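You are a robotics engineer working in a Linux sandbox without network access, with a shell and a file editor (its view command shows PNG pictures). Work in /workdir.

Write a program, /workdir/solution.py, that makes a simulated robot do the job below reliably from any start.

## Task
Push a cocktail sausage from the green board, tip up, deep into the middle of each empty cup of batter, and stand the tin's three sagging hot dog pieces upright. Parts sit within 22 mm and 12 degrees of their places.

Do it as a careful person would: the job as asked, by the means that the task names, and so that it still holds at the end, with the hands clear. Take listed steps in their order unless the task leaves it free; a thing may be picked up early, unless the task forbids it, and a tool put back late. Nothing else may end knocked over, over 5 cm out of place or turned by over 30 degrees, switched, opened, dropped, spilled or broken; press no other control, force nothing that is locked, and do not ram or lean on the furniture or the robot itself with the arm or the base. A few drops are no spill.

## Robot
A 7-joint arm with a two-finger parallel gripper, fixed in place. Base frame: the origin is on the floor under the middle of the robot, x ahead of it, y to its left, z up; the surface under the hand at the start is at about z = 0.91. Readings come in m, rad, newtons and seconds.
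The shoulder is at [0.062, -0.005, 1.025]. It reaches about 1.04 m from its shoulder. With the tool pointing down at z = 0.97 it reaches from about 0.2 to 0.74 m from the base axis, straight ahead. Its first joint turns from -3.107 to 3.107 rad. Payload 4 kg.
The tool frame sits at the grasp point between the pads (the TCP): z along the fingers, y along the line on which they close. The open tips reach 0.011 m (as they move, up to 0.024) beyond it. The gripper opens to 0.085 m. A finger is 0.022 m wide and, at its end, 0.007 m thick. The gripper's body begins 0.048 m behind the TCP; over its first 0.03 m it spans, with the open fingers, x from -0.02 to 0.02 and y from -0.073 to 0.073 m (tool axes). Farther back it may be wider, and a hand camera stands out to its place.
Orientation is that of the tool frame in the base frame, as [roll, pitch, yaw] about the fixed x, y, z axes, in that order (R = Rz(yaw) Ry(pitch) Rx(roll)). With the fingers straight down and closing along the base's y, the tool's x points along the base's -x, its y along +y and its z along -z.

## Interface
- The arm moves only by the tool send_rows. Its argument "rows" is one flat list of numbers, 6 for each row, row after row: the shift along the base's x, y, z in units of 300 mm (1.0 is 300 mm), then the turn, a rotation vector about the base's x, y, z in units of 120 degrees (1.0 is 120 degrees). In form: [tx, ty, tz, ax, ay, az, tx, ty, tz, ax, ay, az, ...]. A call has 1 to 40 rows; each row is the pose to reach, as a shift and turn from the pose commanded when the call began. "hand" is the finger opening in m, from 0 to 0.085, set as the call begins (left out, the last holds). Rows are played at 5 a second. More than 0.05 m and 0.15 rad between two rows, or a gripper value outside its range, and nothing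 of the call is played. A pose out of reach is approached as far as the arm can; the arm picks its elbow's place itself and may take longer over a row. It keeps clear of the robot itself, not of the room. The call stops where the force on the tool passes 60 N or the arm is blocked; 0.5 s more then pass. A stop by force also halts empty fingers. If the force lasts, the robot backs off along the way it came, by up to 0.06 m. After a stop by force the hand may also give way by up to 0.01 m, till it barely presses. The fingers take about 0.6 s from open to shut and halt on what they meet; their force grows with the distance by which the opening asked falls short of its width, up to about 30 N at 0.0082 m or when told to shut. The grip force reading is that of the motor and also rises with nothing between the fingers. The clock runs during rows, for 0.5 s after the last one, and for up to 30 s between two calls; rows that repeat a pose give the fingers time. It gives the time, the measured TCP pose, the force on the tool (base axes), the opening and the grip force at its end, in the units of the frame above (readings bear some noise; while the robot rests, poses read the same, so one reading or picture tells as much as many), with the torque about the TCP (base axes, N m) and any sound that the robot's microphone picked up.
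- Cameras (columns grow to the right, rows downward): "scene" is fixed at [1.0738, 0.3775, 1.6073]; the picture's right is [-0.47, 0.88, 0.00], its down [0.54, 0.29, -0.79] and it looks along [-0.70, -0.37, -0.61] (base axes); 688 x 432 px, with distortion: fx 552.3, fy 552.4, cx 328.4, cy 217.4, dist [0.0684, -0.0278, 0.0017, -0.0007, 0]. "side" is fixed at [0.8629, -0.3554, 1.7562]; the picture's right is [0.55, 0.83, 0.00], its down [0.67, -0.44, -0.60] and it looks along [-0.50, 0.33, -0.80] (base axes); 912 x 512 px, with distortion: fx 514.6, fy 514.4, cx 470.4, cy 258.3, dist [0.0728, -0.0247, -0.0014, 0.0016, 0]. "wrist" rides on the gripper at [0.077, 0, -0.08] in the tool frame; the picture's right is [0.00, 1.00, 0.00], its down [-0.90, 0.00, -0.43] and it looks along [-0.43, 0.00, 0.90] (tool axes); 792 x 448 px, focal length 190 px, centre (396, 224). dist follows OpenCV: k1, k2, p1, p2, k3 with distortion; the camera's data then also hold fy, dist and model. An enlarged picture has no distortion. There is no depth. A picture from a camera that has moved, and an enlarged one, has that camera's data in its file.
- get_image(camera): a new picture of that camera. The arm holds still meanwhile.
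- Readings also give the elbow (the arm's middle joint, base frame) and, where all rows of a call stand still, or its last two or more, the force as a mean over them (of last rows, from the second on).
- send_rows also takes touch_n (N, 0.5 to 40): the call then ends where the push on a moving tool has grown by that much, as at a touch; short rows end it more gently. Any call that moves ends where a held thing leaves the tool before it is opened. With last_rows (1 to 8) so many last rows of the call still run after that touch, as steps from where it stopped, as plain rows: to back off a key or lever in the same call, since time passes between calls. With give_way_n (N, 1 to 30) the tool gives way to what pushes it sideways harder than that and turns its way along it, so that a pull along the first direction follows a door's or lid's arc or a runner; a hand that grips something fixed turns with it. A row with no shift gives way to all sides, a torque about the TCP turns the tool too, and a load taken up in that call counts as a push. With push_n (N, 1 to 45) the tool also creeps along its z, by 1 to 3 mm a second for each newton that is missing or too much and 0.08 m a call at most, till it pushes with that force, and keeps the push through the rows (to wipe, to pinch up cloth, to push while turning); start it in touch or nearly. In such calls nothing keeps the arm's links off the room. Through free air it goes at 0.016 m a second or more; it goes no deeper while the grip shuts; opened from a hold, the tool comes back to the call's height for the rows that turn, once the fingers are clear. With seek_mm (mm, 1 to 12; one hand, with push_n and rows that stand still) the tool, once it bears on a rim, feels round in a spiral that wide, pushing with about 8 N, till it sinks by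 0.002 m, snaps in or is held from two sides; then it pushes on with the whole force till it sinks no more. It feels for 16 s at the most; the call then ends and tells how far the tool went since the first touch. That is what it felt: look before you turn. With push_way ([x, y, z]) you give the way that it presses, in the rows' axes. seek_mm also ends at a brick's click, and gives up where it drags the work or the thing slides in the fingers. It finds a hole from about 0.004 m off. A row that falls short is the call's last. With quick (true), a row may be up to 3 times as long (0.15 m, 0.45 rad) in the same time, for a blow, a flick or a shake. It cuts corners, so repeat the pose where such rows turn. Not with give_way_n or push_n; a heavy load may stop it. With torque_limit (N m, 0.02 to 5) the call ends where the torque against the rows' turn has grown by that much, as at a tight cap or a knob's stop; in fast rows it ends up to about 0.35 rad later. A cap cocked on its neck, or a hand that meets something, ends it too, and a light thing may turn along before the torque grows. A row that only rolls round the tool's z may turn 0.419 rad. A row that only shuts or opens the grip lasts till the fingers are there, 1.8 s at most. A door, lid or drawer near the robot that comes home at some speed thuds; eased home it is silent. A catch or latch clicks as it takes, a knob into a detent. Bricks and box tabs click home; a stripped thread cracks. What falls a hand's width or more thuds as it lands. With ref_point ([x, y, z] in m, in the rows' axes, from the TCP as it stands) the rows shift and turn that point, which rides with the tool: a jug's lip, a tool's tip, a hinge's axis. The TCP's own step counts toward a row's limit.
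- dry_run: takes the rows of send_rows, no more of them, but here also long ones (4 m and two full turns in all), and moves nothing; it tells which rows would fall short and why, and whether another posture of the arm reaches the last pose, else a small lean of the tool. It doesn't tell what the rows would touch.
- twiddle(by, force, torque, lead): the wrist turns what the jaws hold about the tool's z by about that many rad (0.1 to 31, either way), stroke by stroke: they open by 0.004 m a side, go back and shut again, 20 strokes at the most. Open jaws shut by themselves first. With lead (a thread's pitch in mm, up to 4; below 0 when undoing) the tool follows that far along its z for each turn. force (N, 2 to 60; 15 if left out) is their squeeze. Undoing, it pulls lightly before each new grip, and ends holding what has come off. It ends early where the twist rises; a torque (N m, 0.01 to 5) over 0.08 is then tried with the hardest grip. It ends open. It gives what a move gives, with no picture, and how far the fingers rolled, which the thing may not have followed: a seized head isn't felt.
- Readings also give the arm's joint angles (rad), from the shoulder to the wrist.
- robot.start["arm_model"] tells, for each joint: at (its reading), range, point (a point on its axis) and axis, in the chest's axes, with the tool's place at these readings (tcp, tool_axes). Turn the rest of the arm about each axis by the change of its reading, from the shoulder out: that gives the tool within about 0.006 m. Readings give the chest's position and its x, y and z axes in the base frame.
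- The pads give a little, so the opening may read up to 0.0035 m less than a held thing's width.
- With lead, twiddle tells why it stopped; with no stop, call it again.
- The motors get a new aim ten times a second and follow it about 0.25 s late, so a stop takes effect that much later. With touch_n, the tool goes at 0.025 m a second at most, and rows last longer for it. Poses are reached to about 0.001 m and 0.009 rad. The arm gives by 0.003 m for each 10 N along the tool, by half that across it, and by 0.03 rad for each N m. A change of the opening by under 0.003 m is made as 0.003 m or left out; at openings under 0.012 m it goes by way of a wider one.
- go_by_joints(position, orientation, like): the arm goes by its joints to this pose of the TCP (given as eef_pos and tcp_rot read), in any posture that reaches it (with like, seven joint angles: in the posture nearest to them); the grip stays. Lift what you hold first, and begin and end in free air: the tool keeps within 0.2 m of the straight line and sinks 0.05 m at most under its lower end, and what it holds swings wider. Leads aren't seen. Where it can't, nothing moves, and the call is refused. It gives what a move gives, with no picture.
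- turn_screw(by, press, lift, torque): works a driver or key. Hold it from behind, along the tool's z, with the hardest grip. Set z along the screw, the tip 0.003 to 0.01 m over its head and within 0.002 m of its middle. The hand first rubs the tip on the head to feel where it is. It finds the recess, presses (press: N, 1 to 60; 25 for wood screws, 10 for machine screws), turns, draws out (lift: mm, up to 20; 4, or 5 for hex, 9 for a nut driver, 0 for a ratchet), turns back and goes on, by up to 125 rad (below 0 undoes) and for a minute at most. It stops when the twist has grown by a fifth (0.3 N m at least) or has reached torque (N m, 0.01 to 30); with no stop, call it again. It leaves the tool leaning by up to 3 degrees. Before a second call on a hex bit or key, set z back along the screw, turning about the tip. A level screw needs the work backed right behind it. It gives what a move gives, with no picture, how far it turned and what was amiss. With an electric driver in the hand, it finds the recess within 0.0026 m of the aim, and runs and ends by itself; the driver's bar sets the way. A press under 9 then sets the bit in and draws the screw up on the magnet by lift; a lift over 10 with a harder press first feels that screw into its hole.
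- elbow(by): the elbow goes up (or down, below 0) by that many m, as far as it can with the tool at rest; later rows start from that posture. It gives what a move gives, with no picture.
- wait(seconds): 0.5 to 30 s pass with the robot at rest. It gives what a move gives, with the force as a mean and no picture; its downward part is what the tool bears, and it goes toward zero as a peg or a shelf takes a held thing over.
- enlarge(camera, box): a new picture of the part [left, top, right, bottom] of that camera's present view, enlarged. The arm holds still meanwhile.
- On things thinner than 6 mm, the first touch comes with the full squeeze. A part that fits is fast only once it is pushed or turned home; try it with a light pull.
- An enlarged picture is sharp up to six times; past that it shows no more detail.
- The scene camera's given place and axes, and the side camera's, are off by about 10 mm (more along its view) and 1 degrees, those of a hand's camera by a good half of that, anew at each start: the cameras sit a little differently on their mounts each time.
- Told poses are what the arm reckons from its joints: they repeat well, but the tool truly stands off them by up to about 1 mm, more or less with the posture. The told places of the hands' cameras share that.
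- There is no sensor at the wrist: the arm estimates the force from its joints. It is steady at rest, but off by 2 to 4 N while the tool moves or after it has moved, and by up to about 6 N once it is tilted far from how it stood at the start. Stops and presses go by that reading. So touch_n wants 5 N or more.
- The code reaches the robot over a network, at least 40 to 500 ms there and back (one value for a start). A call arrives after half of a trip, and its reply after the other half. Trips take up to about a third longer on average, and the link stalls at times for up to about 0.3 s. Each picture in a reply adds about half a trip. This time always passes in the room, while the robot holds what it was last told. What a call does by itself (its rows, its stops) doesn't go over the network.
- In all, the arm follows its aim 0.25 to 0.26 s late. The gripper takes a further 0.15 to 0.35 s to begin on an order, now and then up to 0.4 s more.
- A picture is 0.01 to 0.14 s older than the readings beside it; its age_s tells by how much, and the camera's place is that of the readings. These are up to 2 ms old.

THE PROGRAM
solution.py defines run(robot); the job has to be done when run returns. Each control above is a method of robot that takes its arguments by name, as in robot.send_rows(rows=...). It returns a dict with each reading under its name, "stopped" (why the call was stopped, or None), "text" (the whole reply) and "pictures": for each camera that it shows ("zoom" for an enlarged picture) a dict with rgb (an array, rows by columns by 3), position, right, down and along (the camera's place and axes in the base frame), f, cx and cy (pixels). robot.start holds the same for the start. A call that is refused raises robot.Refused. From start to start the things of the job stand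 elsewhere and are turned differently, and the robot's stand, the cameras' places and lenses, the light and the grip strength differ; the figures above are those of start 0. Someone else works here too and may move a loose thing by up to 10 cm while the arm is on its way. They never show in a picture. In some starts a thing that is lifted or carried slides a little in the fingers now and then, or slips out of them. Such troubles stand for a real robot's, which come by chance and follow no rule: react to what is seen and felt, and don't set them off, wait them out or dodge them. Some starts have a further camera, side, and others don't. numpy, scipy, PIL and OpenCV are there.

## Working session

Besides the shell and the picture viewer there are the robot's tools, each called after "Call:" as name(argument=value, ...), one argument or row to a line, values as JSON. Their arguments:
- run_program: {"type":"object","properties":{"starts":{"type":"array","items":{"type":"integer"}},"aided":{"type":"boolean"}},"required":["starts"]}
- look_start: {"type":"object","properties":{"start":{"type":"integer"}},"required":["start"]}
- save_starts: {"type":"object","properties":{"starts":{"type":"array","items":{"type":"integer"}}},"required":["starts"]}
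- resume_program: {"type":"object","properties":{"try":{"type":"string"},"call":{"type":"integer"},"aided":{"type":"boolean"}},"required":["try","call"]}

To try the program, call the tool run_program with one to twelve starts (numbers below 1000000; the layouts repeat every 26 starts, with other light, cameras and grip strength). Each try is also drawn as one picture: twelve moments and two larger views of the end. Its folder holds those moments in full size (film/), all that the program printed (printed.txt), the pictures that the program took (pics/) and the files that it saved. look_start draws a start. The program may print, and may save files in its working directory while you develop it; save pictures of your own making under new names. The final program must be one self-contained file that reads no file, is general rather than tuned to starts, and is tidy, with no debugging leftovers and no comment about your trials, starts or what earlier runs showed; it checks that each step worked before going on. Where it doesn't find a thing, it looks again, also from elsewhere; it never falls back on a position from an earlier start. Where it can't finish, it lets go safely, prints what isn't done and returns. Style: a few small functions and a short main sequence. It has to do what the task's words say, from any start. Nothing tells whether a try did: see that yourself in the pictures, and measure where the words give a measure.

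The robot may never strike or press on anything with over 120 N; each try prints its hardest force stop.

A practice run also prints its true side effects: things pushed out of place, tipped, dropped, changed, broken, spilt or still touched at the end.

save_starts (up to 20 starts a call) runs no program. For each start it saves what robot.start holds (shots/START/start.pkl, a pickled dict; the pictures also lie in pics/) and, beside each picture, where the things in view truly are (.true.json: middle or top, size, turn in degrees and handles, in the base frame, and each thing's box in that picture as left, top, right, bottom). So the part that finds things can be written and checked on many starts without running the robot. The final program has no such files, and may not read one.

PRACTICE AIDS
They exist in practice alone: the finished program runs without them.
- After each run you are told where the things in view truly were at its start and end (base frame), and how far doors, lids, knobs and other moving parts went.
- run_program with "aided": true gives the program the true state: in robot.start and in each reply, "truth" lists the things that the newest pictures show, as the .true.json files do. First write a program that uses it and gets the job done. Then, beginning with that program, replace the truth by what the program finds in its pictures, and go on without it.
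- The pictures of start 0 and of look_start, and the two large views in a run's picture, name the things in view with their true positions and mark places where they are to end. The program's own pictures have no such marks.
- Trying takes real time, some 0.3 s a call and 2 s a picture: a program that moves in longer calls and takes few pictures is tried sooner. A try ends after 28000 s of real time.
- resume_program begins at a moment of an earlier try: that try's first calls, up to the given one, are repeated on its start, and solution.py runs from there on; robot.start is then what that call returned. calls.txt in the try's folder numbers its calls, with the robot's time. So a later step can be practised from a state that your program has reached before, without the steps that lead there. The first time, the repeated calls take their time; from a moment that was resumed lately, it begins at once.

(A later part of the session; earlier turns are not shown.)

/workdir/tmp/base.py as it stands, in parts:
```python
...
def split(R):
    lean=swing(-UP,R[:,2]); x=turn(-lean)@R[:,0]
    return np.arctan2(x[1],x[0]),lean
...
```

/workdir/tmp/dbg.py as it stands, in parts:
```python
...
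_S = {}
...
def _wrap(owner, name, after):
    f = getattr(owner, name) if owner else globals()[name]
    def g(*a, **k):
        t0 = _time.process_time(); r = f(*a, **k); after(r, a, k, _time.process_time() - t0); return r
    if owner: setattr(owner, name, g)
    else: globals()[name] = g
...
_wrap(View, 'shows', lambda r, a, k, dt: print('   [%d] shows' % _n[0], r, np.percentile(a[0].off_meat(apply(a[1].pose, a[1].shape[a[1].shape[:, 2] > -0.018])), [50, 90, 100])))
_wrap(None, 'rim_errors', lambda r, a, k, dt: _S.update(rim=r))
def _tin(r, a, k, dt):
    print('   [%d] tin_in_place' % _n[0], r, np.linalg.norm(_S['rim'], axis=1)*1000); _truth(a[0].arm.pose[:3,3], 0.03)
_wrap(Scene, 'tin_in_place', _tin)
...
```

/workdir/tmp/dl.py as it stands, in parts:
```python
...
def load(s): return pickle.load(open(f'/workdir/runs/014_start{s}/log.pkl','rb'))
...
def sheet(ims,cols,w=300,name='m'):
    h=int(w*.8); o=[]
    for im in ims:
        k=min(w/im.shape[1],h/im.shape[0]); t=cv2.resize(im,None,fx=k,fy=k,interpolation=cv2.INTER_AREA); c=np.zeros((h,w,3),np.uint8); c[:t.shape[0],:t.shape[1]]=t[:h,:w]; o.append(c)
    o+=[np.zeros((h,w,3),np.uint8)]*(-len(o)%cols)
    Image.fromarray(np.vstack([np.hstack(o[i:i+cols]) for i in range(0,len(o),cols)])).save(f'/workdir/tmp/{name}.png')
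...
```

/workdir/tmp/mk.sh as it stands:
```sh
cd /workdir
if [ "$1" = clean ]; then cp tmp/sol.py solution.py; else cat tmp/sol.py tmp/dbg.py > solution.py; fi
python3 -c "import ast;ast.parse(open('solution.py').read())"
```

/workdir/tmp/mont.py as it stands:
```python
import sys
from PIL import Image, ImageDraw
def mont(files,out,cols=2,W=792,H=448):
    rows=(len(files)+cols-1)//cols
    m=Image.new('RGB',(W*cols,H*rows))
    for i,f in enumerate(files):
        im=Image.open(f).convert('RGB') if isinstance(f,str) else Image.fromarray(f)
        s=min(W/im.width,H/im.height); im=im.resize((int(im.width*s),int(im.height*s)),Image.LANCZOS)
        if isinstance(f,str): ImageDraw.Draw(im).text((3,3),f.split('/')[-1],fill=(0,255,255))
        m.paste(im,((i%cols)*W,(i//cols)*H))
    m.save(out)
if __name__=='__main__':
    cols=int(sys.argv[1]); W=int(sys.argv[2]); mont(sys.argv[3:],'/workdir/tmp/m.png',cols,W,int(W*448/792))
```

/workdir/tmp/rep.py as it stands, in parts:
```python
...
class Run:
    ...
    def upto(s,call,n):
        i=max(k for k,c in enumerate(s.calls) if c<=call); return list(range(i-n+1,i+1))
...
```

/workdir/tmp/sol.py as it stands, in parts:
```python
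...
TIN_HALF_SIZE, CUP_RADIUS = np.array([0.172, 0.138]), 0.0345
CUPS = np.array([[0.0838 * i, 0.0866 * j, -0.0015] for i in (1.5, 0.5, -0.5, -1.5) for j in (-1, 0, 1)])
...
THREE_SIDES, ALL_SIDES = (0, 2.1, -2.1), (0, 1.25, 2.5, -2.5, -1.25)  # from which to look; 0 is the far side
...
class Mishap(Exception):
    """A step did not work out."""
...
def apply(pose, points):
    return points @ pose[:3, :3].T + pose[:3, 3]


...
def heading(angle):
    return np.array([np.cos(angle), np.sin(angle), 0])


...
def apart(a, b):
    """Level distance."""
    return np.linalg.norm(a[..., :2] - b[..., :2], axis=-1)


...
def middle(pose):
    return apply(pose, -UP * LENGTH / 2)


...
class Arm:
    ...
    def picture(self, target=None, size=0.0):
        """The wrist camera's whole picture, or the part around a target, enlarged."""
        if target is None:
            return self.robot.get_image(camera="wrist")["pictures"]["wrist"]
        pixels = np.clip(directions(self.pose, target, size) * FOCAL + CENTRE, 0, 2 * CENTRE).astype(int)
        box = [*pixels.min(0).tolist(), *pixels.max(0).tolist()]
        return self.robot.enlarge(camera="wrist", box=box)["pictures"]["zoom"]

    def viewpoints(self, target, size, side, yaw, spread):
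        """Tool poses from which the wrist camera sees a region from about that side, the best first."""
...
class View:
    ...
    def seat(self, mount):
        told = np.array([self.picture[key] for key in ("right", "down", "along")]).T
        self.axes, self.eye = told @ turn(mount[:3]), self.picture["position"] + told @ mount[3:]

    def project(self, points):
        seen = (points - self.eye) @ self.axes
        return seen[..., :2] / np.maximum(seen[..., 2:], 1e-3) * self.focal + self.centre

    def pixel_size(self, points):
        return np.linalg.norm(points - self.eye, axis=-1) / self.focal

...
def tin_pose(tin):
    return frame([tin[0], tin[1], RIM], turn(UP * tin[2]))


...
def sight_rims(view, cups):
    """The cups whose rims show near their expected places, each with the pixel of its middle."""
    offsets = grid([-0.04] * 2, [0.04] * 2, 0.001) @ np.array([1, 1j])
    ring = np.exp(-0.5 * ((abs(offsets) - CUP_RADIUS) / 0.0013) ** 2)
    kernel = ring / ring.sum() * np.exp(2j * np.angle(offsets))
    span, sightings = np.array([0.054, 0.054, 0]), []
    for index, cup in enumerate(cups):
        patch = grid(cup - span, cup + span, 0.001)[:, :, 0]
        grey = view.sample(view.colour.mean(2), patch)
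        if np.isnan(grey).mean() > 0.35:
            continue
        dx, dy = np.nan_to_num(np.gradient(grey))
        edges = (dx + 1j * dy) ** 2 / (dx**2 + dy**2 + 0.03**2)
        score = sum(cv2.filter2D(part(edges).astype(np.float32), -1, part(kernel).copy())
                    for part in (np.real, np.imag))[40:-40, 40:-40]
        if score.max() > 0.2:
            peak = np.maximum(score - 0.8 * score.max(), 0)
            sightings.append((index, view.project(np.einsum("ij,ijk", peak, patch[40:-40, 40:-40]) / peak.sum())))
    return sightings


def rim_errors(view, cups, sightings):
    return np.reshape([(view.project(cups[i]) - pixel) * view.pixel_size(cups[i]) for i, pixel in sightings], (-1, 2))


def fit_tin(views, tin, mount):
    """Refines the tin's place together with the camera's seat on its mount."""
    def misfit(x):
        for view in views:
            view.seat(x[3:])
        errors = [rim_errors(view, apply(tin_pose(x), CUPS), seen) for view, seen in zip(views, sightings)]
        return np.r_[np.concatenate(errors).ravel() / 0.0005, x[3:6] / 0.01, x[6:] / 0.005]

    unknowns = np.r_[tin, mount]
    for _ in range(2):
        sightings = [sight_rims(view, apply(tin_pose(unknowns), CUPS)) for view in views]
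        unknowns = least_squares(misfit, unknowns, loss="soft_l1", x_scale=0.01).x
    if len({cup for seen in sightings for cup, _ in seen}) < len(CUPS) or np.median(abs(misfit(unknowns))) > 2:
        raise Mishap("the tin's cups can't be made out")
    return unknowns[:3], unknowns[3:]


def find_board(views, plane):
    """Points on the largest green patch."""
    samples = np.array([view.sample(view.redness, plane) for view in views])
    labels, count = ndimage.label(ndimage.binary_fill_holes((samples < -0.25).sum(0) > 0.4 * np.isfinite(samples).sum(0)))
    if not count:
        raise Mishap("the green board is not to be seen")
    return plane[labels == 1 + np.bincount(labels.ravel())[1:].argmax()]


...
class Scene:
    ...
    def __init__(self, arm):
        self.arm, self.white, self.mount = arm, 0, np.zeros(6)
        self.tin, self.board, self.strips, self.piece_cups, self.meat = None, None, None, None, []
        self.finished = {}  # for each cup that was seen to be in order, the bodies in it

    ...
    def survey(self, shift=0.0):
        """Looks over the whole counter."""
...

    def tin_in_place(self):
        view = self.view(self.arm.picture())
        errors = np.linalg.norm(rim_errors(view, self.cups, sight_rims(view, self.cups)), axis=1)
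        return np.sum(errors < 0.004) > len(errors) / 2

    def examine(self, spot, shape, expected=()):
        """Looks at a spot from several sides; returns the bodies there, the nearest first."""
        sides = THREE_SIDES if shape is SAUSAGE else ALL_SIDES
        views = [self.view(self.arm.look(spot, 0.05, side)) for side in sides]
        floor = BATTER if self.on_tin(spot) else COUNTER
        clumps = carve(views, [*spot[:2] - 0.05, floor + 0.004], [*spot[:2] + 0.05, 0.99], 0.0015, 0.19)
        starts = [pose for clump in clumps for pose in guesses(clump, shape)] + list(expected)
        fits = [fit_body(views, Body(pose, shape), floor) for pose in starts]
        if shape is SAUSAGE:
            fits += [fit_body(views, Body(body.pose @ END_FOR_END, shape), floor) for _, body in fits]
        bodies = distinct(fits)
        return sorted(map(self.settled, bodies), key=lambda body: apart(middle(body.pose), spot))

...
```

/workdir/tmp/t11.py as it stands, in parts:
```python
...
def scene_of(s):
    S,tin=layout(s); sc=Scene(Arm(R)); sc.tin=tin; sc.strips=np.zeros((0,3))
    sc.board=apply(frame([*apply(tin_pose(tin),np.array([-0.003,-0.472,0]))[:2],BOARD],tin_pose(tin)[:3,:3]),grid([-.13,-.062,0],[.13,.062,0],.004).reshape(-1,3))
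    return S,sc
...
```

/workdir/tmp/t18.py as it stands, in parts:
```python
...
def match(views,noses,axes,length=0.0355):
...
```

```bash
cd /workdir; python3 - <<'E'
s=open('tmp/sol.py').read()
s=s.replace('''    """The cups whose rims show near their expected places, each with the pixel of its middle."""''','''    """The cups whose rims show near their expected places, each with the point at which its middle is seen."""''')
s=s.replace('''            sightings.append((index, view.project(np.einsum("ij,ijk", peak, patch[40:-40, 40:-40]) / peak.sum())))
    return sightings


def rim_errors(view, cups, sightings):
    return np.reshape([(view.project(cups[i]) - pixel) * view.pixel_size(cups[i]) for i, pixel in sightings], (-1, 2))

''','''            sightings.append((index, np.einsum("ij,ijk", peak, patch[40:-40, 40:-40]) / peak.sum()))
    return sightings

''')
old=s[s.index('def fit_tin'):s.index('def find_board')]
new='''def fit_tin(views, tin, mount):
    """Refines the tin's place together with the camera's seat on its mount."""
    def misfit(x):
        for view in views:
            view.seat(x[3:])
        cups = apply(tin_pose(x), CUPS)
        errors = [(view.project(cups[cup]) - pixel) * view.pixel_size(cups[cup]) for view, cup, pixel in sightings]
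        return np.r_[np.ravel(errors) / 0.0005, x[3:6] / 0.01, x[6:] / 0.005]

    unknowns = np.r_[tin, mount]
    for _ in range(2):
        sightings = [(view, cup, view.project(point)) for view in views
                     for cup, point in sight_rims(view, apply(tin_pose(unknowns), CUPS))]
        unknowns = least_squares(misfit, unknowns, loss="soft_l1", x_scale=0.01).x
    if len({cup for _, cup, _ in sightings}) < len(CUPS) or np.median(abs(misfit(unknowns))) > 2:
        raise Mishap("the tin's cups can't be made out")
    return unknowns[:3], unknowns[3:]


'''
s=s.replace(old,new)
old=s[s.index('    def tin_in_place'):s.index('    def examine')]
new='''    def tin_in_place(self):
        errors = [apart(self.cups[cup], point) for cup, point in sight_rims(self.view(self.arm.picture()), self.cups)]
        return np.sum(np.less(errors, 0.008)) > max(1, len(errors) / 2)

'''
s=s.replace(old,new)
open('tmp/sol.py','w').write(s)
d=open('tmp/dbg.py').read()
d=d.replace("_wrap(None, 'rim_errors', lambda r, a, k, dt: _S.update(rim=r))","_wrap(None, 'sight_rims', lambda r, a, k, dt: _S.update(rim=np.array([apart(a[1][i], p) for i, p in r])))")
d=d.replace("np.linalg.norm(_S['rim'], axis=1)*1000","_S['rim']*1000")
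open('tmp/dbg.py','w').write(d)
E
cat > tmp/t22.py <<'E'
from rep import *
rng=np.random.default_rng(0); N=F=0; few=[]; med=[]
for name in sys.argv[1:]:
    r=Run(name); sc=r.survey(); tin=sc.tin.copy()
    calls=[int(m) for m in re.findall(r'\[(\d+)\] tin_in_place',open(r.d+'/trace.txt').read())]
    for c in calls:
        i=r.upto(c,1)[0]; v=r.view(i); sc.tin=tin
        S=sight_rims(v,sc.cups); e=np.array([apart(sc.cups[k],p) for k,p in S]); few.append(int((e<.008).sum())); med.append(np.median(e)*1000)
        for k in range(8):
            d=rng.uniform(.015,.1); sc.tin=tin+np.r_[d*heading(rng.uniform(0,7))[:2],0]
            e=np.array([apart(sc.cups[k],p) for k,p in sight_rims(v,sc.cups)]); N+=1
            if np.sum(e<.008)>max(1,len(e)/2): F+=1; print('  missed move',1000*(sc.tin-tin)[:2]@tin_pose(tin)[:2,:2],e*1000)
print(np.bincount(few),np.percentile(med,[50,90,100]),F,N)
E
cd tmp; python3 t22.py 015_start16 015_start39 015_start48 015_start45 015_start36 015_start37 015_start43 015_start49
```

```text
  missed move [-33.24  46.91] [5.92 5.96]
  missed move [-83.83  -0.08] [2.26 1.27 2.78 1.2  2.08 1.46 1.61]
  missed move [-82.05   2.59] [2.71 3.21 3.7  3.22 4.5  4.67]
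  missed move [-83.53  -1.33] [1.55 1.82 3.97 2.52 0.75 1.1  1.34]
  missed move [87.22 -5.22] [6.16 6.58 4.06 6.77 8.69 5.64]
  missed move [82.97  6.04] [7.42 6.24 5.87 5.85 6.71 5.68]
  missed move [84.19  6.92] [9.9  6.39 6.23 5.8  7.4  7.32 6.15]
  missed move [ 6.07 80.  ] [6.91 7.34 6.83 8.18]
  missed move [ 0.6  93.34] [ 6.96  7.39  7.13  7.2  13.29  3.57]
  missed move [80.22  5.81] [7.56 7.4  7.49 7.69 6.99 6.73 5.78]
  missed move [-84.66  -1.62] [2.9  2.68 2.9  1.98 2.08 3.62]
  missed move [87.62 -3.4 ] [15.9   4.04  4.49  4.29  4.13  4.67]
  missed move [-76.68  -1.09] [5.67 6.67 6.24 7.23 7.41 8.23 7.71]
[ 0  0  1  1  3  0 25  7 18 13  2] [1.21 2.43 2.74] 13 560
```

```bash
cd /workdir/tmp; cat > t23.py <<'E'
from rep import *
from dl import sheet
ims=[]
for name in ['015_start39','015_start16']:
    r=Run(name); sc=r.survey()
    calls=[int(m) for m in re.findall(r'\[(\d+)\] tin_in_place',open(r.d+'/trace.txt').read())]
    for c in calls[:3 if '39' in name else 1]:
        v=r.view(r.upto(c,1)[0]); im=v.picture['rgb'].copy()
        S=dict(sight_rims(v,sc.cups))
        for i,cup in enumerate(sc.cups):
            for p in v.project(cup+CUP_RADIUS*np.array([heading(a) for a in np.arange(0,6.28,.3)])):
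                if abs(p).max()<2000: cv2.circle(im,(int(p[0]),int(p[1])),1,(0,255,0) if i in S else (255,0,255),-1)
        ims.append(im)
sheet(ims,2,790)
E
python3 t23.py
```

```text
(no output)
```

View /workdir/tmp/m.png

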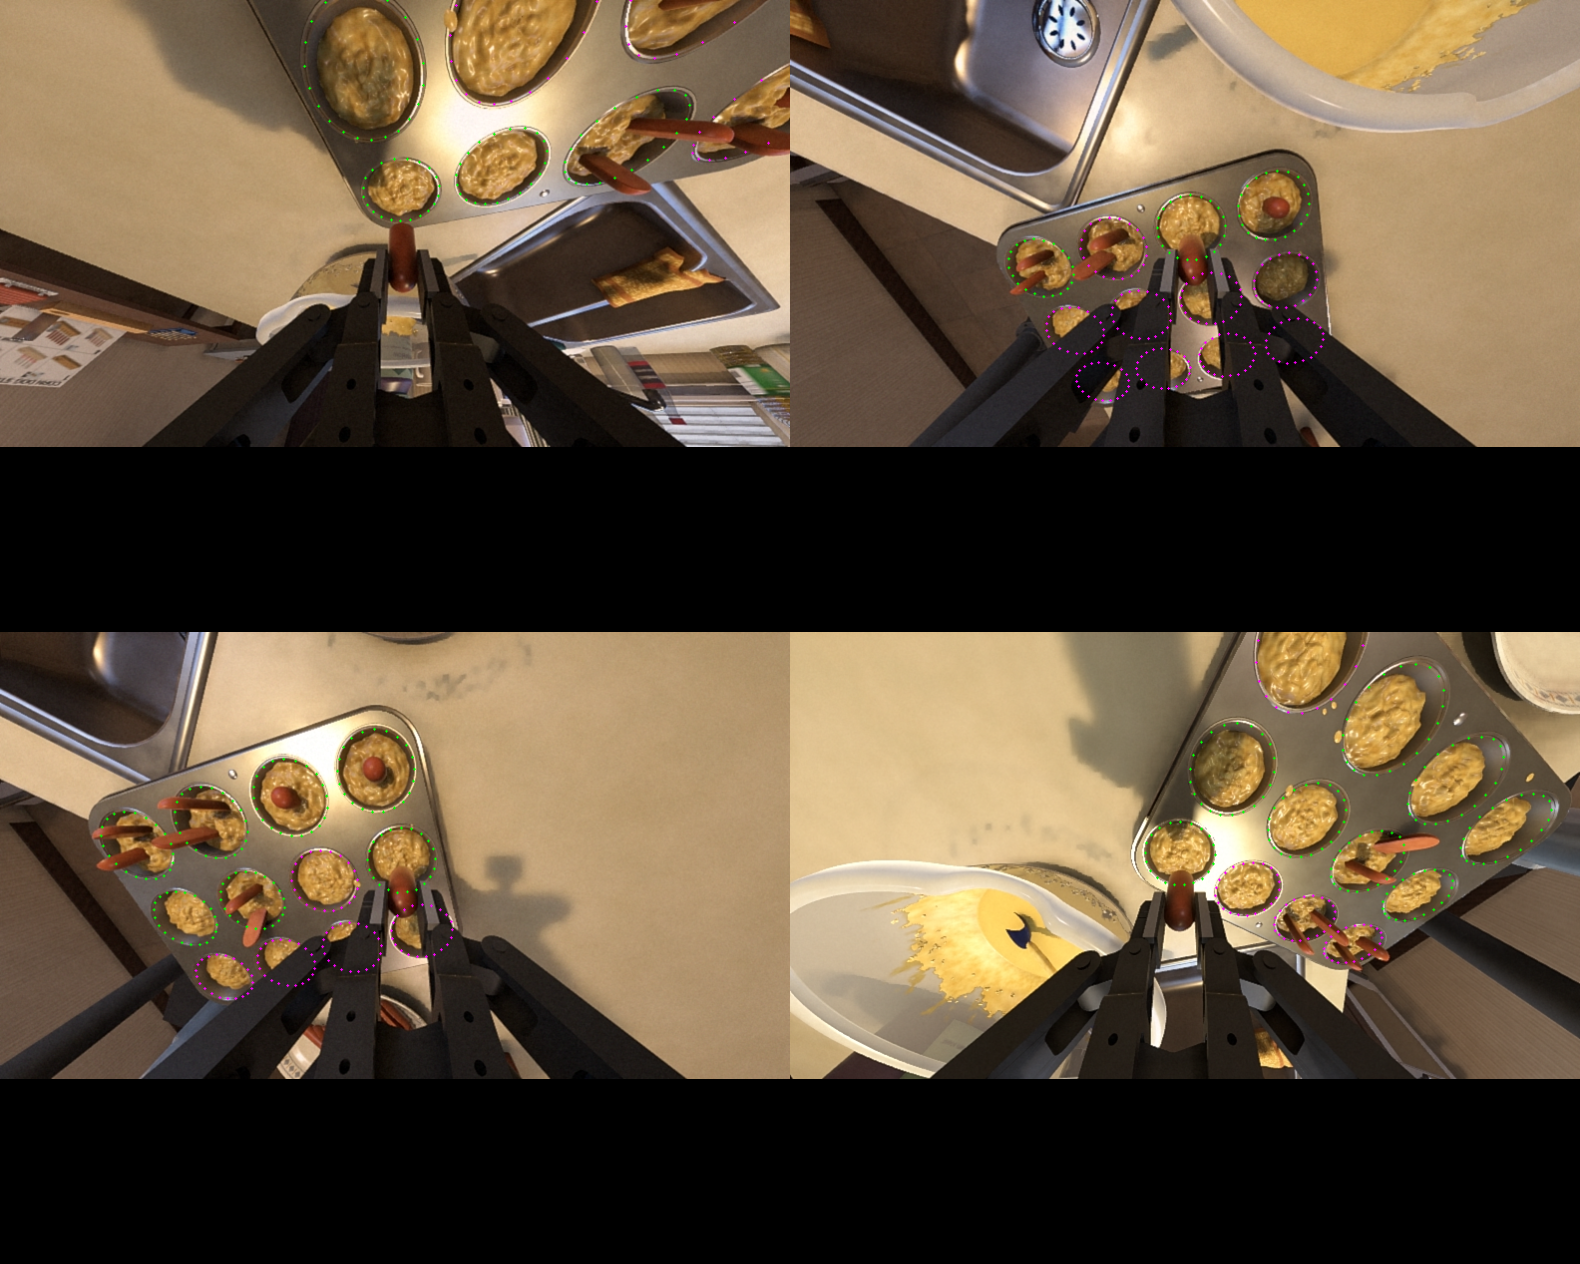

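```bash
cd /workdir; python3 - <<'E'
s=open('tmp/sol.py').read()
old=s[s.index('    def tin_in_place'):s.index('    def examine')]
new='''    def tin_in_place(self):
        """Whether the cups' rims show where they should; a doubt is not raised twice running, as a survey settles it."""
        errors = [apart(self.cups[cup], point) for cup, point in sight_rims(self.view(self.arm.picture()), self.cups)]
        self.doubted = not self.doubted and np.sum(np.less(errors, 0.008)) <= len(errors) / 2
        return not self.doubted

'''
s=s.replace(old,new)
s=s.replace("self.arm, self.white, self.mount = arm, 0, np.zeros(6)","self.arm, self.white, self.mount, self.doubted = arm, 0, np.zeros(6), False")
open('tmp/sol.py','w').write(s)
E
ls runs/015_start36; head -c 1500 runs/015_start36/printed.txt; for f in runs/015_*/trace.txt; do echo $f; grep -E "holds False|shows False|STOP|SOUND|Looking" $f | grep -v "0.085" | cut -c1-200 | grep -v "0.0[23][0-9]* 0\.[0-9]$" | head -8; done
```

```text
calls.txt
film
film.png
pics
printed.txt
solution.py
trace.txt

runs/015_start16/trace.txt
Looking again: the tin has been moved
   [59] STOP stopped in row 13: the force on the tool changed by as much as was asked; the commanded pose now lies on the r [0.4, -0.4, 0.8] 0.019 [0.4932, 0.0368, 0.9686]
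Looking again: the tin has been moved
   [121] STOP stopped in row 13: the force on the tool changed by as much as was asked; the commanded pose now lies on the r [0.1, -0.8, 1.8] 0.0187 [0.5445, 0.0881, 0.9707]
Looking again: the tin has been moved
   [183] STOP stopped in row 13: the force on the tool changed by as much as was asked; the commanded pose now lies on the r [0.7, -0.3, 2.2] 0.0187 [0.494, 0.0373, 0.9676]
Looking again: the tin has been moved
   [245] STOP stopped in row 13: the force on the tool changed by as much as was asked; the commanded pose now lies on the r [-0.7, -0.3, 2.1] 0.0187 [0.5437, 0.0875, 0.9701]
runs/015_start36/trace.txt
   [168] STOP the arm was blocked (hand on something outside); the commanded pose is now the measured one [4.1, 14.1, 5.6] 0.04 [0.5541, -0.4388, 1.1076]
   [169] STOP stopped in row 5: the arm was blocked (hand on something outside); the commanded pose is now the measured one [2.4, 5.7, 2.2] 0.0328 [0.5543, -0.4375, 1.1074]
   [503] holds False 0.0136 0.1
   [539] holds False 0.0136 0.0
runs/015_start37/trace.txt
   [56] STOP stopped in row 13: the force on the tool changed by as much as was asked; the commanded pose now lies on the r [0.5, -0.6, 0.6] 0.0187 [0.1661, 0.6433, 0.9724]
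   [57] STOP stopped in row 5: the force on the tool changed by as much as was asked; the commanded pose now lies on the ro [-1.0, 0.0, 0.2] 0.0187 [0.1649, 0.6428, 0.9662]
   [247] STOP stopped in row 15: the force on the tool changed by as much as was asked; the commanded pose now lies on the r [-0.9, 1.2, 1.6] 0.0184 [0.1178, 0.3419, 0.9625]
   [386] STOP stopped in row 5: the force on the tool changed by as much as was asked; the commanded pose now lies on the ro [-0.2, 0.2, 1.7] 0.0083 [0.0629, 0.5143, 0.9747]
   [446] holds False 0.0137 0.1
   [482] holds False 0.0137 0.0
runs/015_start39/trace.txt
Looking again: the tin has been moved
   [217] STOP stopped in row 13: the force on the tool changed by as much as was asked; the commanded pose now lies on the r [0.1, -1.4, 0.6] 0.0189 [0.4235, 0.1747, 0.9688]
   [444] STOP stopped in row 6: the force on the tool changed by as much as was asked; the commanded pose now lies on the ro [-0.6, -0.8, 1.5] 0.0084 [0.0626, 0.5841, 0.9755]
   [504] holds False 0.0136 0.1
   [540] holds False 0.0136 0.0
runs/015_start43/trace.txt
   [408] STOP stopped in row 6: the force on the tool changed by as much as was asked; the commanded pose now lies on the ro [0.6, -0.8, 0.2] 0.0084 [0.1315, 0.5842, 0.9758]
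   [468] holds False 0.0143 0.1
   [504] holds False 0.0143 0.1
runs/015_start45/trace.txt
   [464] holds False 0.014 0.1
   [500] holds False 0.014 0.1
runs/015_start48/trace.txt
Looking again: the tin has been moved
   [60] STOP stopped in row 13: the force on the tool changed by as much as was asked; the commanded pose now lies on the r [-1.5, -0.1, 2.3] 0.0187 [0.5446, 0.1562, 0.969]
   [119] STOP stopped in row 15: the force on the tool changed by as much as was asked; the commanded pose now lies on the r [-0.9, -0.1, 1.7] 0.0187 [0.2361, 0.6417, 0.9649]
   [450] STOP stopped in row 5: the force on the tool changed by as much as was asked; the commanded pose now lies on the ro [-2.6, -1.4, 3.5] 0.0084 [0.133, 0.5112, 0.9768]
runs/015_start49/trace.txt
   [430] STOP stopped in row 6: the force on the tool changed by as much as was asked; the commanded pose now lies on the ro [-0.5, 0.4, -0.4] 0.0085 [0.1268, 0.5115, 0.9761]
   [490] holds False 0.0145 0.1
   [526] holds False 0.0145 0.1
```

```bash
cd /workdir; python3 - <<'E'
import re,glob,json,numpy as np
for d in sorted(glob.glob('runs/01[025]_*')):
    s=int(d.split('start')[1])%26
    T=set()
    for k in (s,s+26):
      for f in glob.glob(f'shots/{k}/pics/*.true.json'):
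        for t in json.load(open(f))['things']:
            if t['name']=='cocktail sausage': T.add(tuple(t['centre']))
    T=np.array(list(T)); seen=set()
    for l in open(d+'/trace.txt'):
        m=re.match(r'\s+truth cocktai (\[.*?\]) tilt (\d+)',l)
        if m:
            c=np.array(eval(m[1]))
            if np.linalg.norm(T-c,axis=1).min()>0.004 and not (0.935<c[2]<0.939) and c[2]<0.95: seen.add((m[1],m[2]))
    print(d,len(T),*sorted(seen))
E
```

```text
runs/010_start0 9
runs/012_start10 9 ('[0.276, 0.076, 0.942]', '0') ('[0.347, 0.078, 0.942]', '0') ('[0.36, 0.07, 0.929]', '90') ('[0.416, 0.079, 0.929]', '90') ('[0.417, 0.08, 0.929]', '90')
runs/012_start11 9 ('[0.168, 0.645, 0.946]', '1')
runs/012_start12 9 ('[0.529, 0.143, 0.942]', '0') ('[0.585, 0.192, 0.929]', '90')
runs/012_start14 9 ('[0.56, 0.241, 0.942]', '0')
runs/012_start16 9 ('[0.302, 0.393, 0.935]', '179') ('[0.302, 0.393, 0.935]', '180') ('[0.303, 0.392, 0.935]', '179') ('[0.303, 0.392, 0.935]', '180') ('[0.303, 0.393, 0.935]', '179') ('[0.303, 0.393, 0.935]', '180') ('[0.456, -0.062, 0.92]', '89') ('[0.591, 0.136, 0.942]', '180')
runs/012_start21 9 ('[0.276, 0.609, 0.944]', '1')
runs/012_start24 9
runs/012_start5 9 ('[0.558, 0.24, 0.942]', '0')
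runs/015_start16 9 ('[0.494, 0.036, 0.942]', '0') ('[0.543, 0.088, 0.942]', '0') ('[0.544, 0.089, 0.942]', '0')
runs/015_start36 9 ('[0.346, 0.076, 0.942]', '0') ('[0.416, 0.077, 0.929]', '90')
runs/015_start37 9
runs/015_start39 9 ('[0.424, 0.174, 0.942]', '0')
runs/015_start43 9 ('[0.591, 0.275, 0.942]', '0')
runs/015_start45 9 ('[0.594, 0.208, 0.942]', '0')
runs/015_start48 9 ('[0.496, 0.106, 0.942]', '0') ('[0.549, 0.158, 0.942]', '0') ('[0.593, 0.209, 0.929]', '90')
runs/015_start49 9 ('[0.493, 0.107, 0.942]', '0') ('[0.493, 0.108, 0.929]', '90')
```

```bash
cd /workdir; grep -n -B14 -A12 "\[168\] STOP" runs/015_start36/trace.txt | grep -v "truth" | cut -c1-250; sed -n 160,172p runs/015_start36/calls.txt; echo; grep -B8 -A8 "\[56\] STOP" runs/015_start37/trace.txt | cut -c1-250;  grep -B8 -A4 "\[119\] STOP" runs/015_start48/trace.txt | cut -c1-250; grep -h -A1 "tin_in_place" runs/015_start{43,45,49,39}/trace.txt | grep -c . 
```

```text
53-   plan cost 2.33 w 20 gcost 0.24 pitch 20 tip in tool [-6.8 -0.   4.7] q [ 2.1 -0.   1.3 -0.1] [ 0.9 -0.3  1.5 -1.1] to tip [224.1 548.7 959. ] mid [224.1 548.7 936. ] tilt 0.0 dir 0 xyaw 0 cpu 0.3
54-   [145] shows True [-1.8  0.4  1.5]
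55-   [146] feel 0.0 err [-0.2  0.1  0.4] F [1.4, 1.6, 3.1] w 0.0365 0.1 dq [-2.  -0.6 -1.6 -0.  -0.3  0.1  0.6]
56-   [147] holds True 0.0192 8.3
57-   [150] holds True 0.0192 7.7
58-   [151] tin_in_place True [0.8 1.6 3.8 0.3 0.9 2.1]
60-   [153] feel 0.0 err [-0.   0.2  0.3] F [-0.2, 0.4, 1.3] w 0.0192 8.0 dq [-2.8 -1.8 -2.1 -0.  -0.7  0.3  0.4]
61-   [157] refused go_by_joints it found no way there; nothing moved [0.3 0.6 1.1] [ 1.2  0.7  0.   0.5 -0.   1.9  0.1] [-1.948, -0.846, -2.503, 0.532, -0.784, 2.049, -0.984]
62-   [160] refused go_by_joints it found no way there; nothing moved [0.  0.4 1.1] [ 1.7  0.2  0.   1.4  0.1  1.3 -0.4] [1.204, 0.731, -0.051, 0.545, 0.037, 1.866, 0.047]
63-363 [165] examine [224.1 548.7 936. ] cpu 0.4 errs [0.23, 0.24, 0.24, 0.25, 0.25, 0.27]
64-      tip [225.  547.4 960. ] mid [223.2 547.2 937.1] tilt 4.6 dir 6 xyaw -4
66:   [168] STOP the arm was blocked (hand on something outside); the commanded pose is now the measured one [4.1, 14.1, 5.6] 0.04 [0.5541, -0.4388, 1.1076]
67-   [169] STOP stopped in row 5: the arm was blocked (hand on something outside); the commanded pose is now the measured one [2.4, 5.7, 2.2] 0.0328 [0.5543, -0.4375, 1.1074]
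68-385 [178] examine [ 568.8 -490.   939.9] cpu 0.7 errs [1.45, 1.48, 1.5, 1.52, 1.52, 1.54, 1.54, 1.56]
69-403 [187] examine [532.2 195.3 934.8] cpu 0.3 errs [0.22, 0.23, 0.27, 0.27]
70-      tip [532.3 195.1 957.1] mid [532.3 195.1 934.1] tilt 0.0 dir 0 xyaw 0
72-   plan cost 1.06 w 20 gcost 0.06 pitch 10 tip in tool [ 3.5 -0.   3.8] q [ 1.6 -0.   0.9  0.2] [ 1.1 -0.1  1.2  0.3] to tip [391.7 548.7 959. ] mid [391.7 548.7 936. ] tilt 0.0 dir 0 xyaw 75 cpu 0.2
73-   [190] shows True [-2.3 -0.   0.5]
74-   [191] feel 0.0 err [-0.3 -0.3 -0.6] F [-0.4, 0.3, 2.8] w 0.0365 0.0 dq [-0.1  0.  -0.1 -0.   0.1  0.  -0.1]
75-   [192] holds True 0.0192 8.0
76-   [194] holds True 0.0192 8.1
77-   [195] tin_in_place True [0.3 0.8 1.3 0.3 1.7 1.7 3.7]
160 355.6 s go_by_joints
161 357.6 s send_rows
162 357.9 s enlarge
163 361.6 s go_by_joints
164 363.0 s send_rows
165 363.2 s enlarge
166 368.5 s go_by_joints
167 369.9 s send_rows
168 371.5 s go_by_joints
169 373.1 s send_rows
170 374.9 s go_by_joints
171 376.3 s send_rows
172 376.5 s enlarge

      truth cocktai [0.531, 0.23, 0.942] tilt 0 yaw 89.0 [0.919, 0.965]
   plan cost 1.23 w 20 gcost 0.06 pitch 10 tip in tool [-3.5 -0.   3.8] q [1.1 0.  1.5 0.1] [0.8 0.2 1.4 1.9] to tip [169.5 644.3 959. ] mid [169.5 644.3 936. ] tilt 0.0 dir 0 xyaw -165 cpu 0.1
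   [48] shows True [-1.6  0.4  0.8]
   [49] feel 0.0 err [-0.3 -0.1  0. ] F [0.9, -0.8, 0.2] w 0.0364 0.0 dq [-0.   0.  -0.1 -0.   0.   0.  -0. ]
   [50] holds True 0.0187 13.3
   [53] holds True 0.0187 13.5
   [54] tin_in_place True [2.  1.4 0.2 1.1 3.9 1.1]
      truth cocktai [0.169, 0.644, 1.008] tilt 0 yaw -106.0 [0.985, 1.031]
   [56] STOP stopped in row 13: the force on the tool changed by as much as was asked; the commanded pose now lies on the r [0.5, -0.6, 0.6] 0.0187 [0.1661, 0.6433, 0.9724]
   [57] STOP stopped in row 5: the force on the tool changed by as much as was asked; the commanded pose now lies on the ro [-1.0, 0.0, 0.2] 0.0187 [0.1649, 0.6428, 0.9662]
   [57] feel 4.1 err [-0.6 -0.5  4.1] F [-1.0, 0.0, 0.2] w 0.0187 13.5 dq [-0.2  0.1 -0.6 -0.   0.5  0.1 -0.2]
   [64] refused go_by_joints it found no way there; nothing moved [0.  0.5 1.1] [ 1.7  0.4  0.   1.2  0.1  1.4 -0.3] [1.442, 0.702, -0.052, 0.621, 0.047, 1.62, -0.068]
135 [69] examine [169.5 644.3 936. ] cpu 0.3 errs [0.21, 0.21, 0.22, 0.24, 0.24, 0.25]
      tip [169.  643.6 962.6] mid [169.4 644.1 939.7] tilt 1.5 dir -123 xyaw -5
      truth cocktai [0.169, 0.645, 0.938] tilt 0 yaw -106.0 [0.915, 0.961]
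151 [78] examine [347.3  65.6 935.4] cpu 0.3 errs [0.28, 0.3, 0.39, 0.4]
      tip [347.5  66.1 957.3] mid [347.5  66.1 934.3] tilt 0.0 dir 0 xyaw 0
      truth prep bo [0.545, 0.157, 0.914] tilt 0 yaw 45.0 [0.91, 0.919]
   plan cost 1.25 w 20 gcost 0.06 pitch 10 tip in tool [-3.5 -0.   3.8] q [1.1 0.  1.5 0.2] [0.8 0.2 1.4 2. ] to tip [239.3 643.1 959. ] mid [239.3 643.1 936. ] tilt 0.0 dir 0 xyaw -165 cpu 0.2
   [111] shows True [-2.  -0.1  0.4]
   [112] feel 0.0 err [-0.  -0.2 -0.1] F [1.0, -0.5, 3.4] w 0.0355 0.1 dq [-0.1  0.  -0.1 -0.   0.1  0.  -0. ]
   [113] holds True 0.0187 15.2
   [116] holds True 0.0187 15.5
   [117] tin_in_place True [3.  2.3 2.  1.9 5.  4.2]
      truth cocktai [0.238, 0.643, 1.009] tilt 1 yaw 107.0 [0.986, 1.032]
   [119] STOP stopped in row 15: the force on the tool changed by as much as was asked; the commanded pose now lies on the r [-0.9, -0.1, 1.7] 0.0187 [0.2361, 0.6417, 0.9649]
   [120] feel 0.0 err [ 0.  -0.3  2. ] F [-0.4, -0.9, 3.6] w 0.0187 15.1 dq [-0.2  0.1 -0.6 -0.   0.5  0.1 -0.2]
285 [132] examine [239.3 643.1 936. ] cpu 0.4 errs [0.22, 0.22, 0.23, 0.25, 0.25, 0.26]
      tip [238.2 640.8 962.1] mid [237.8 642.1 939.2] tilt 3.4 dir -72 xyaw -3
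      truth cocktai [0.238, 0.643, 0.938] tilt 1 yaw 107.0 [0.915, 0.961]
110
```

View /workdir/runs/015_start36/film.png

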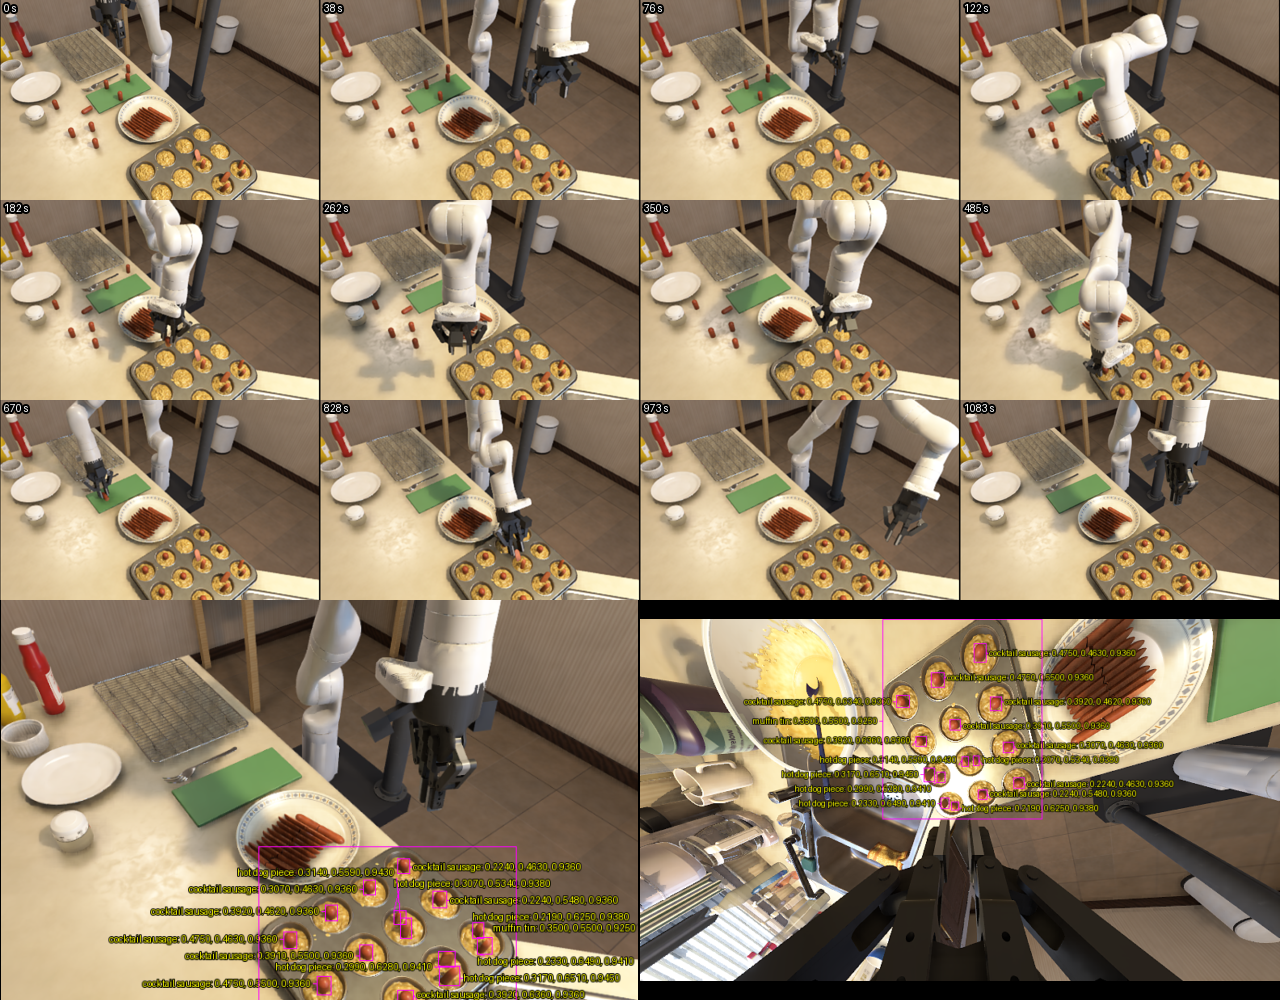

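```bash
cd /workdir/tmp; grep -m1 clumps ../runs/015_start36/trace.txt; cat > t23.py <<'E'
from rep import *
from dl import sheet
r=Run('015_start36'); sc=r.survey()
ims=[]
for i in (0,1,2,3):
    v=r.view(i); im=v.picture['rgb'].copy()
    for c in sc.meat:
        p=v.project(c.mean(0))
        if abs(p).max()<2000: cv2.circle(im,(int(p[0]),int(p[1])),6,(0,255,255),1)
    ims.append(im)
ims+=[r.view(i).picture['rgb'] for i in r.upto(178,2)]
sheet(ims,2,640)
E
python3 t23.py; for f in ../runs/01[25]*/trace.txt; do grep -h "examine" $f | awk '{print}' | grep -E "errs (\[\]|\[(0\.9|1\.))" | cut -c1-120 | sed "s|^|$f |"; done
```

```text
    clumps [(119, 211, 626, 945), (112, 232, 649, 949), (34, 303, 517, 948), (99, 312, 557, 950), (199, 314, 650, 958), (53, 569, -490, 940), (70, 278, 40, 948), (76, 289, 625, 949), (101, 366, 124, 949), (10, 569, -497, 915), (102, 379, 26, 946), (151, 237, -24, 938), (159, 532, 195, 935), (161, 554, 270, 933), (174, 599, 7, 935), (169, 602, 179, 933), (185, 508, 97, 921), (1515, 587, -420, 945)] loose 10
../runs/012_start24/trace.txt 70 [45] examine [ 769.7 -578.1  957.2] cpu 0.5 errs [1.16, 1.24, 1.41, 1.48, 1.5, 1.52]
../runs/012_start5/trace.txt 327 [189] examine [989.7  24.3 946.8] cpu 0.5 errs [1.18, 1.19, 1.29, 1.36, 1.41, 1.41, 1.48, 1.48]
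../runs/015_start36/trace.txt 385 [178] examine [ 568.8 -490.   939.9] cpu 0.7 errs [1.45, 1.48, 1.5, 1.52, 1.52, 1.54, 1.54, 1.56]
```

View /workdir/tmp/m.png

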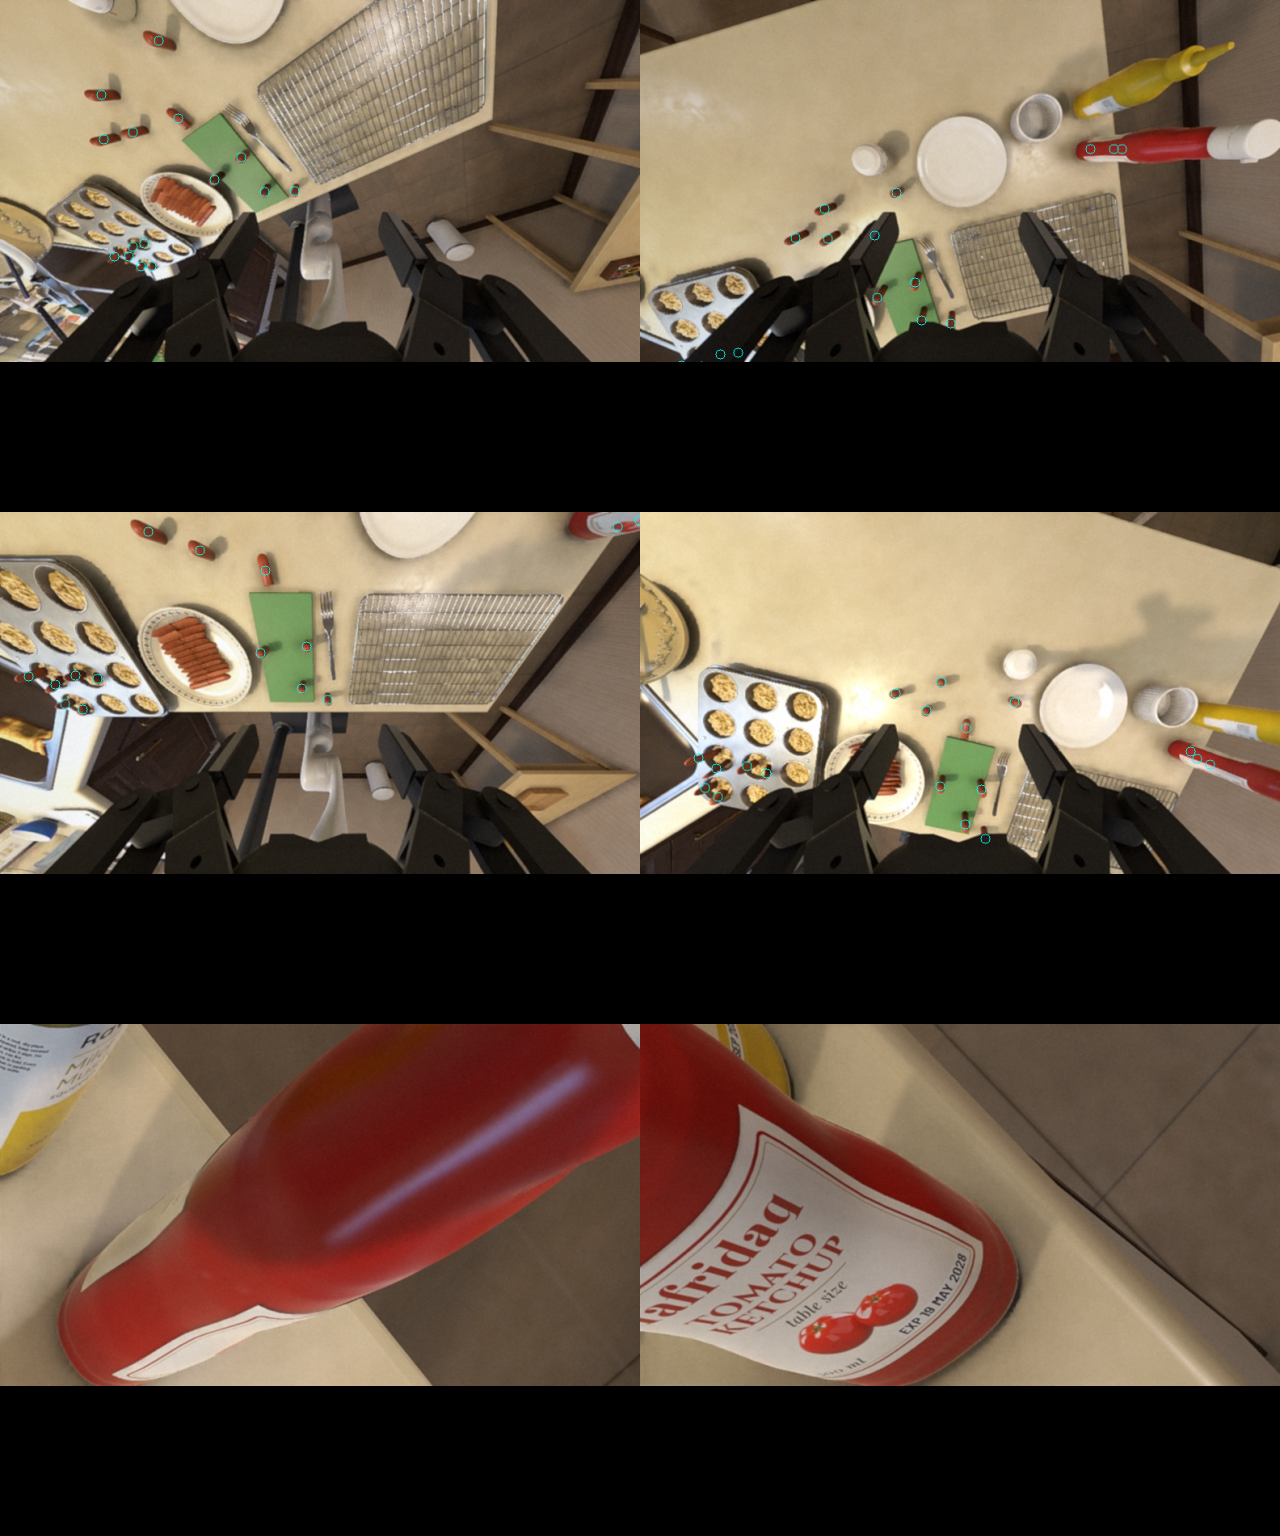

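```bash
cd /workdir/tmp; cat > t24.py <<'E'
from rep import *
r=Run('015_start36'); sc=r.survey(); v=r.view(1); k=792/640
def ray(px): return v.axes@np.r_[(np.array(px)*k-v.centre)/v.focal,1]
def onz(px,z): d=ray(px); return v.eye+d*(z-v.eye[2])/d[2]
for name,base,top in (('ketchup',(1092-640,149),(1266-640,138)),('mustard',(1090-640,103),(1233-640,44))):
    b=onz(base,0.915); z=min(np.arange(1,1.25,.002),key=lambda z:apart(onz(top,z),b)); print(name,b,onz(top,z),'in tin frame',apply(np.linalg.inv(tin_pose(sc.tin)),b))
print(v.eye, sc.strips.mean(0))
import t11
for s in range(26):
    S,c=t11.scene_of(s); B=apply(tin_pose(c.tin),np.array([[.23,-.96,0],[.33,-.95,0]])); mid=(c.board.mean(0)+c.cups.mean(0))/2
    g=min(apart(B,p[:3,3]).min() for t in S for side in THREE_SIDES for p in islice(c.arm.viewpoints(np.array(t['centre']),.05,side,0,.2),1))
    print(s,'gap %.2f'%g,'far %.2f'%max(apart(np.array(t['centre']),mid) for t in S),'b %.2f'%apart(B,mid).min(),end=' | ')
E
python3 t24.py
```

```text
ketchup [ 0.58 -0.45  0.92] [ 0.58 -0.45  1.12] in tin frame [ 0.23 -1.   -0.03]
mustard [ 0.68 -0.46  0.92] [ 0.68 -0.46  1.09] in tin frame [ 0.33 -1.01 -0.03]
[ 0.64 -0.15  1.27] [0.35 0.29 0.92]
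0 gap 0.41 far 0.36 b 0.76 | 1 gap 0.42 far 0.37 b 0.76 | 2 gap 0.49 far 0.36 b 0.76 | 3 gap 0.43 far 0.38 b 0.76 | 4 gap 0.46 far 0.39 b 0.76 | 5 gap 0.44 far 0.37 b 0.76 | 6 gap 0.43 far 0.32 b 0.76 | 7 gap 0.36 far 0.39 b 0.76 | 8 gap 0.44 far 0.35 b 0.76 | 9 gap 0.49 far 0.38 b 0.76 | 10 gap 0.28 far 0.40 b 0.76 | 11 gap 0.39 far 0.38 b 0.76 | 12 gap 0.47 far 0.38 b 0.76 | 13 gap 0.46 far 0.32 b 0.76 | 14 gap 0.47 far 0.33 b 0.76 | 15 gap 0.39 far 0.37 b 0.76 | 16 gap 0.43 far 0.37 b 0.76 | 17 gap 0.46 far 0.35 b 0.76 | 18 gap 0.39 far 0.37 b 0.76 | 19 gap 0.46 far 0.34 b 0.76 | 20 gap 0.40 far 0.38 b 0.76 | 21 gap 0.36 far 0.43 b 0.76 | 22 gap 0.50 far 0.36 b 0.76 | 23 gap 0.44 far 0.37 b 0.76 | 24 gap 0.44 far 0.32 b 0.76 | 25 gap 0.44 far 0.35 b 0.76 | 
```

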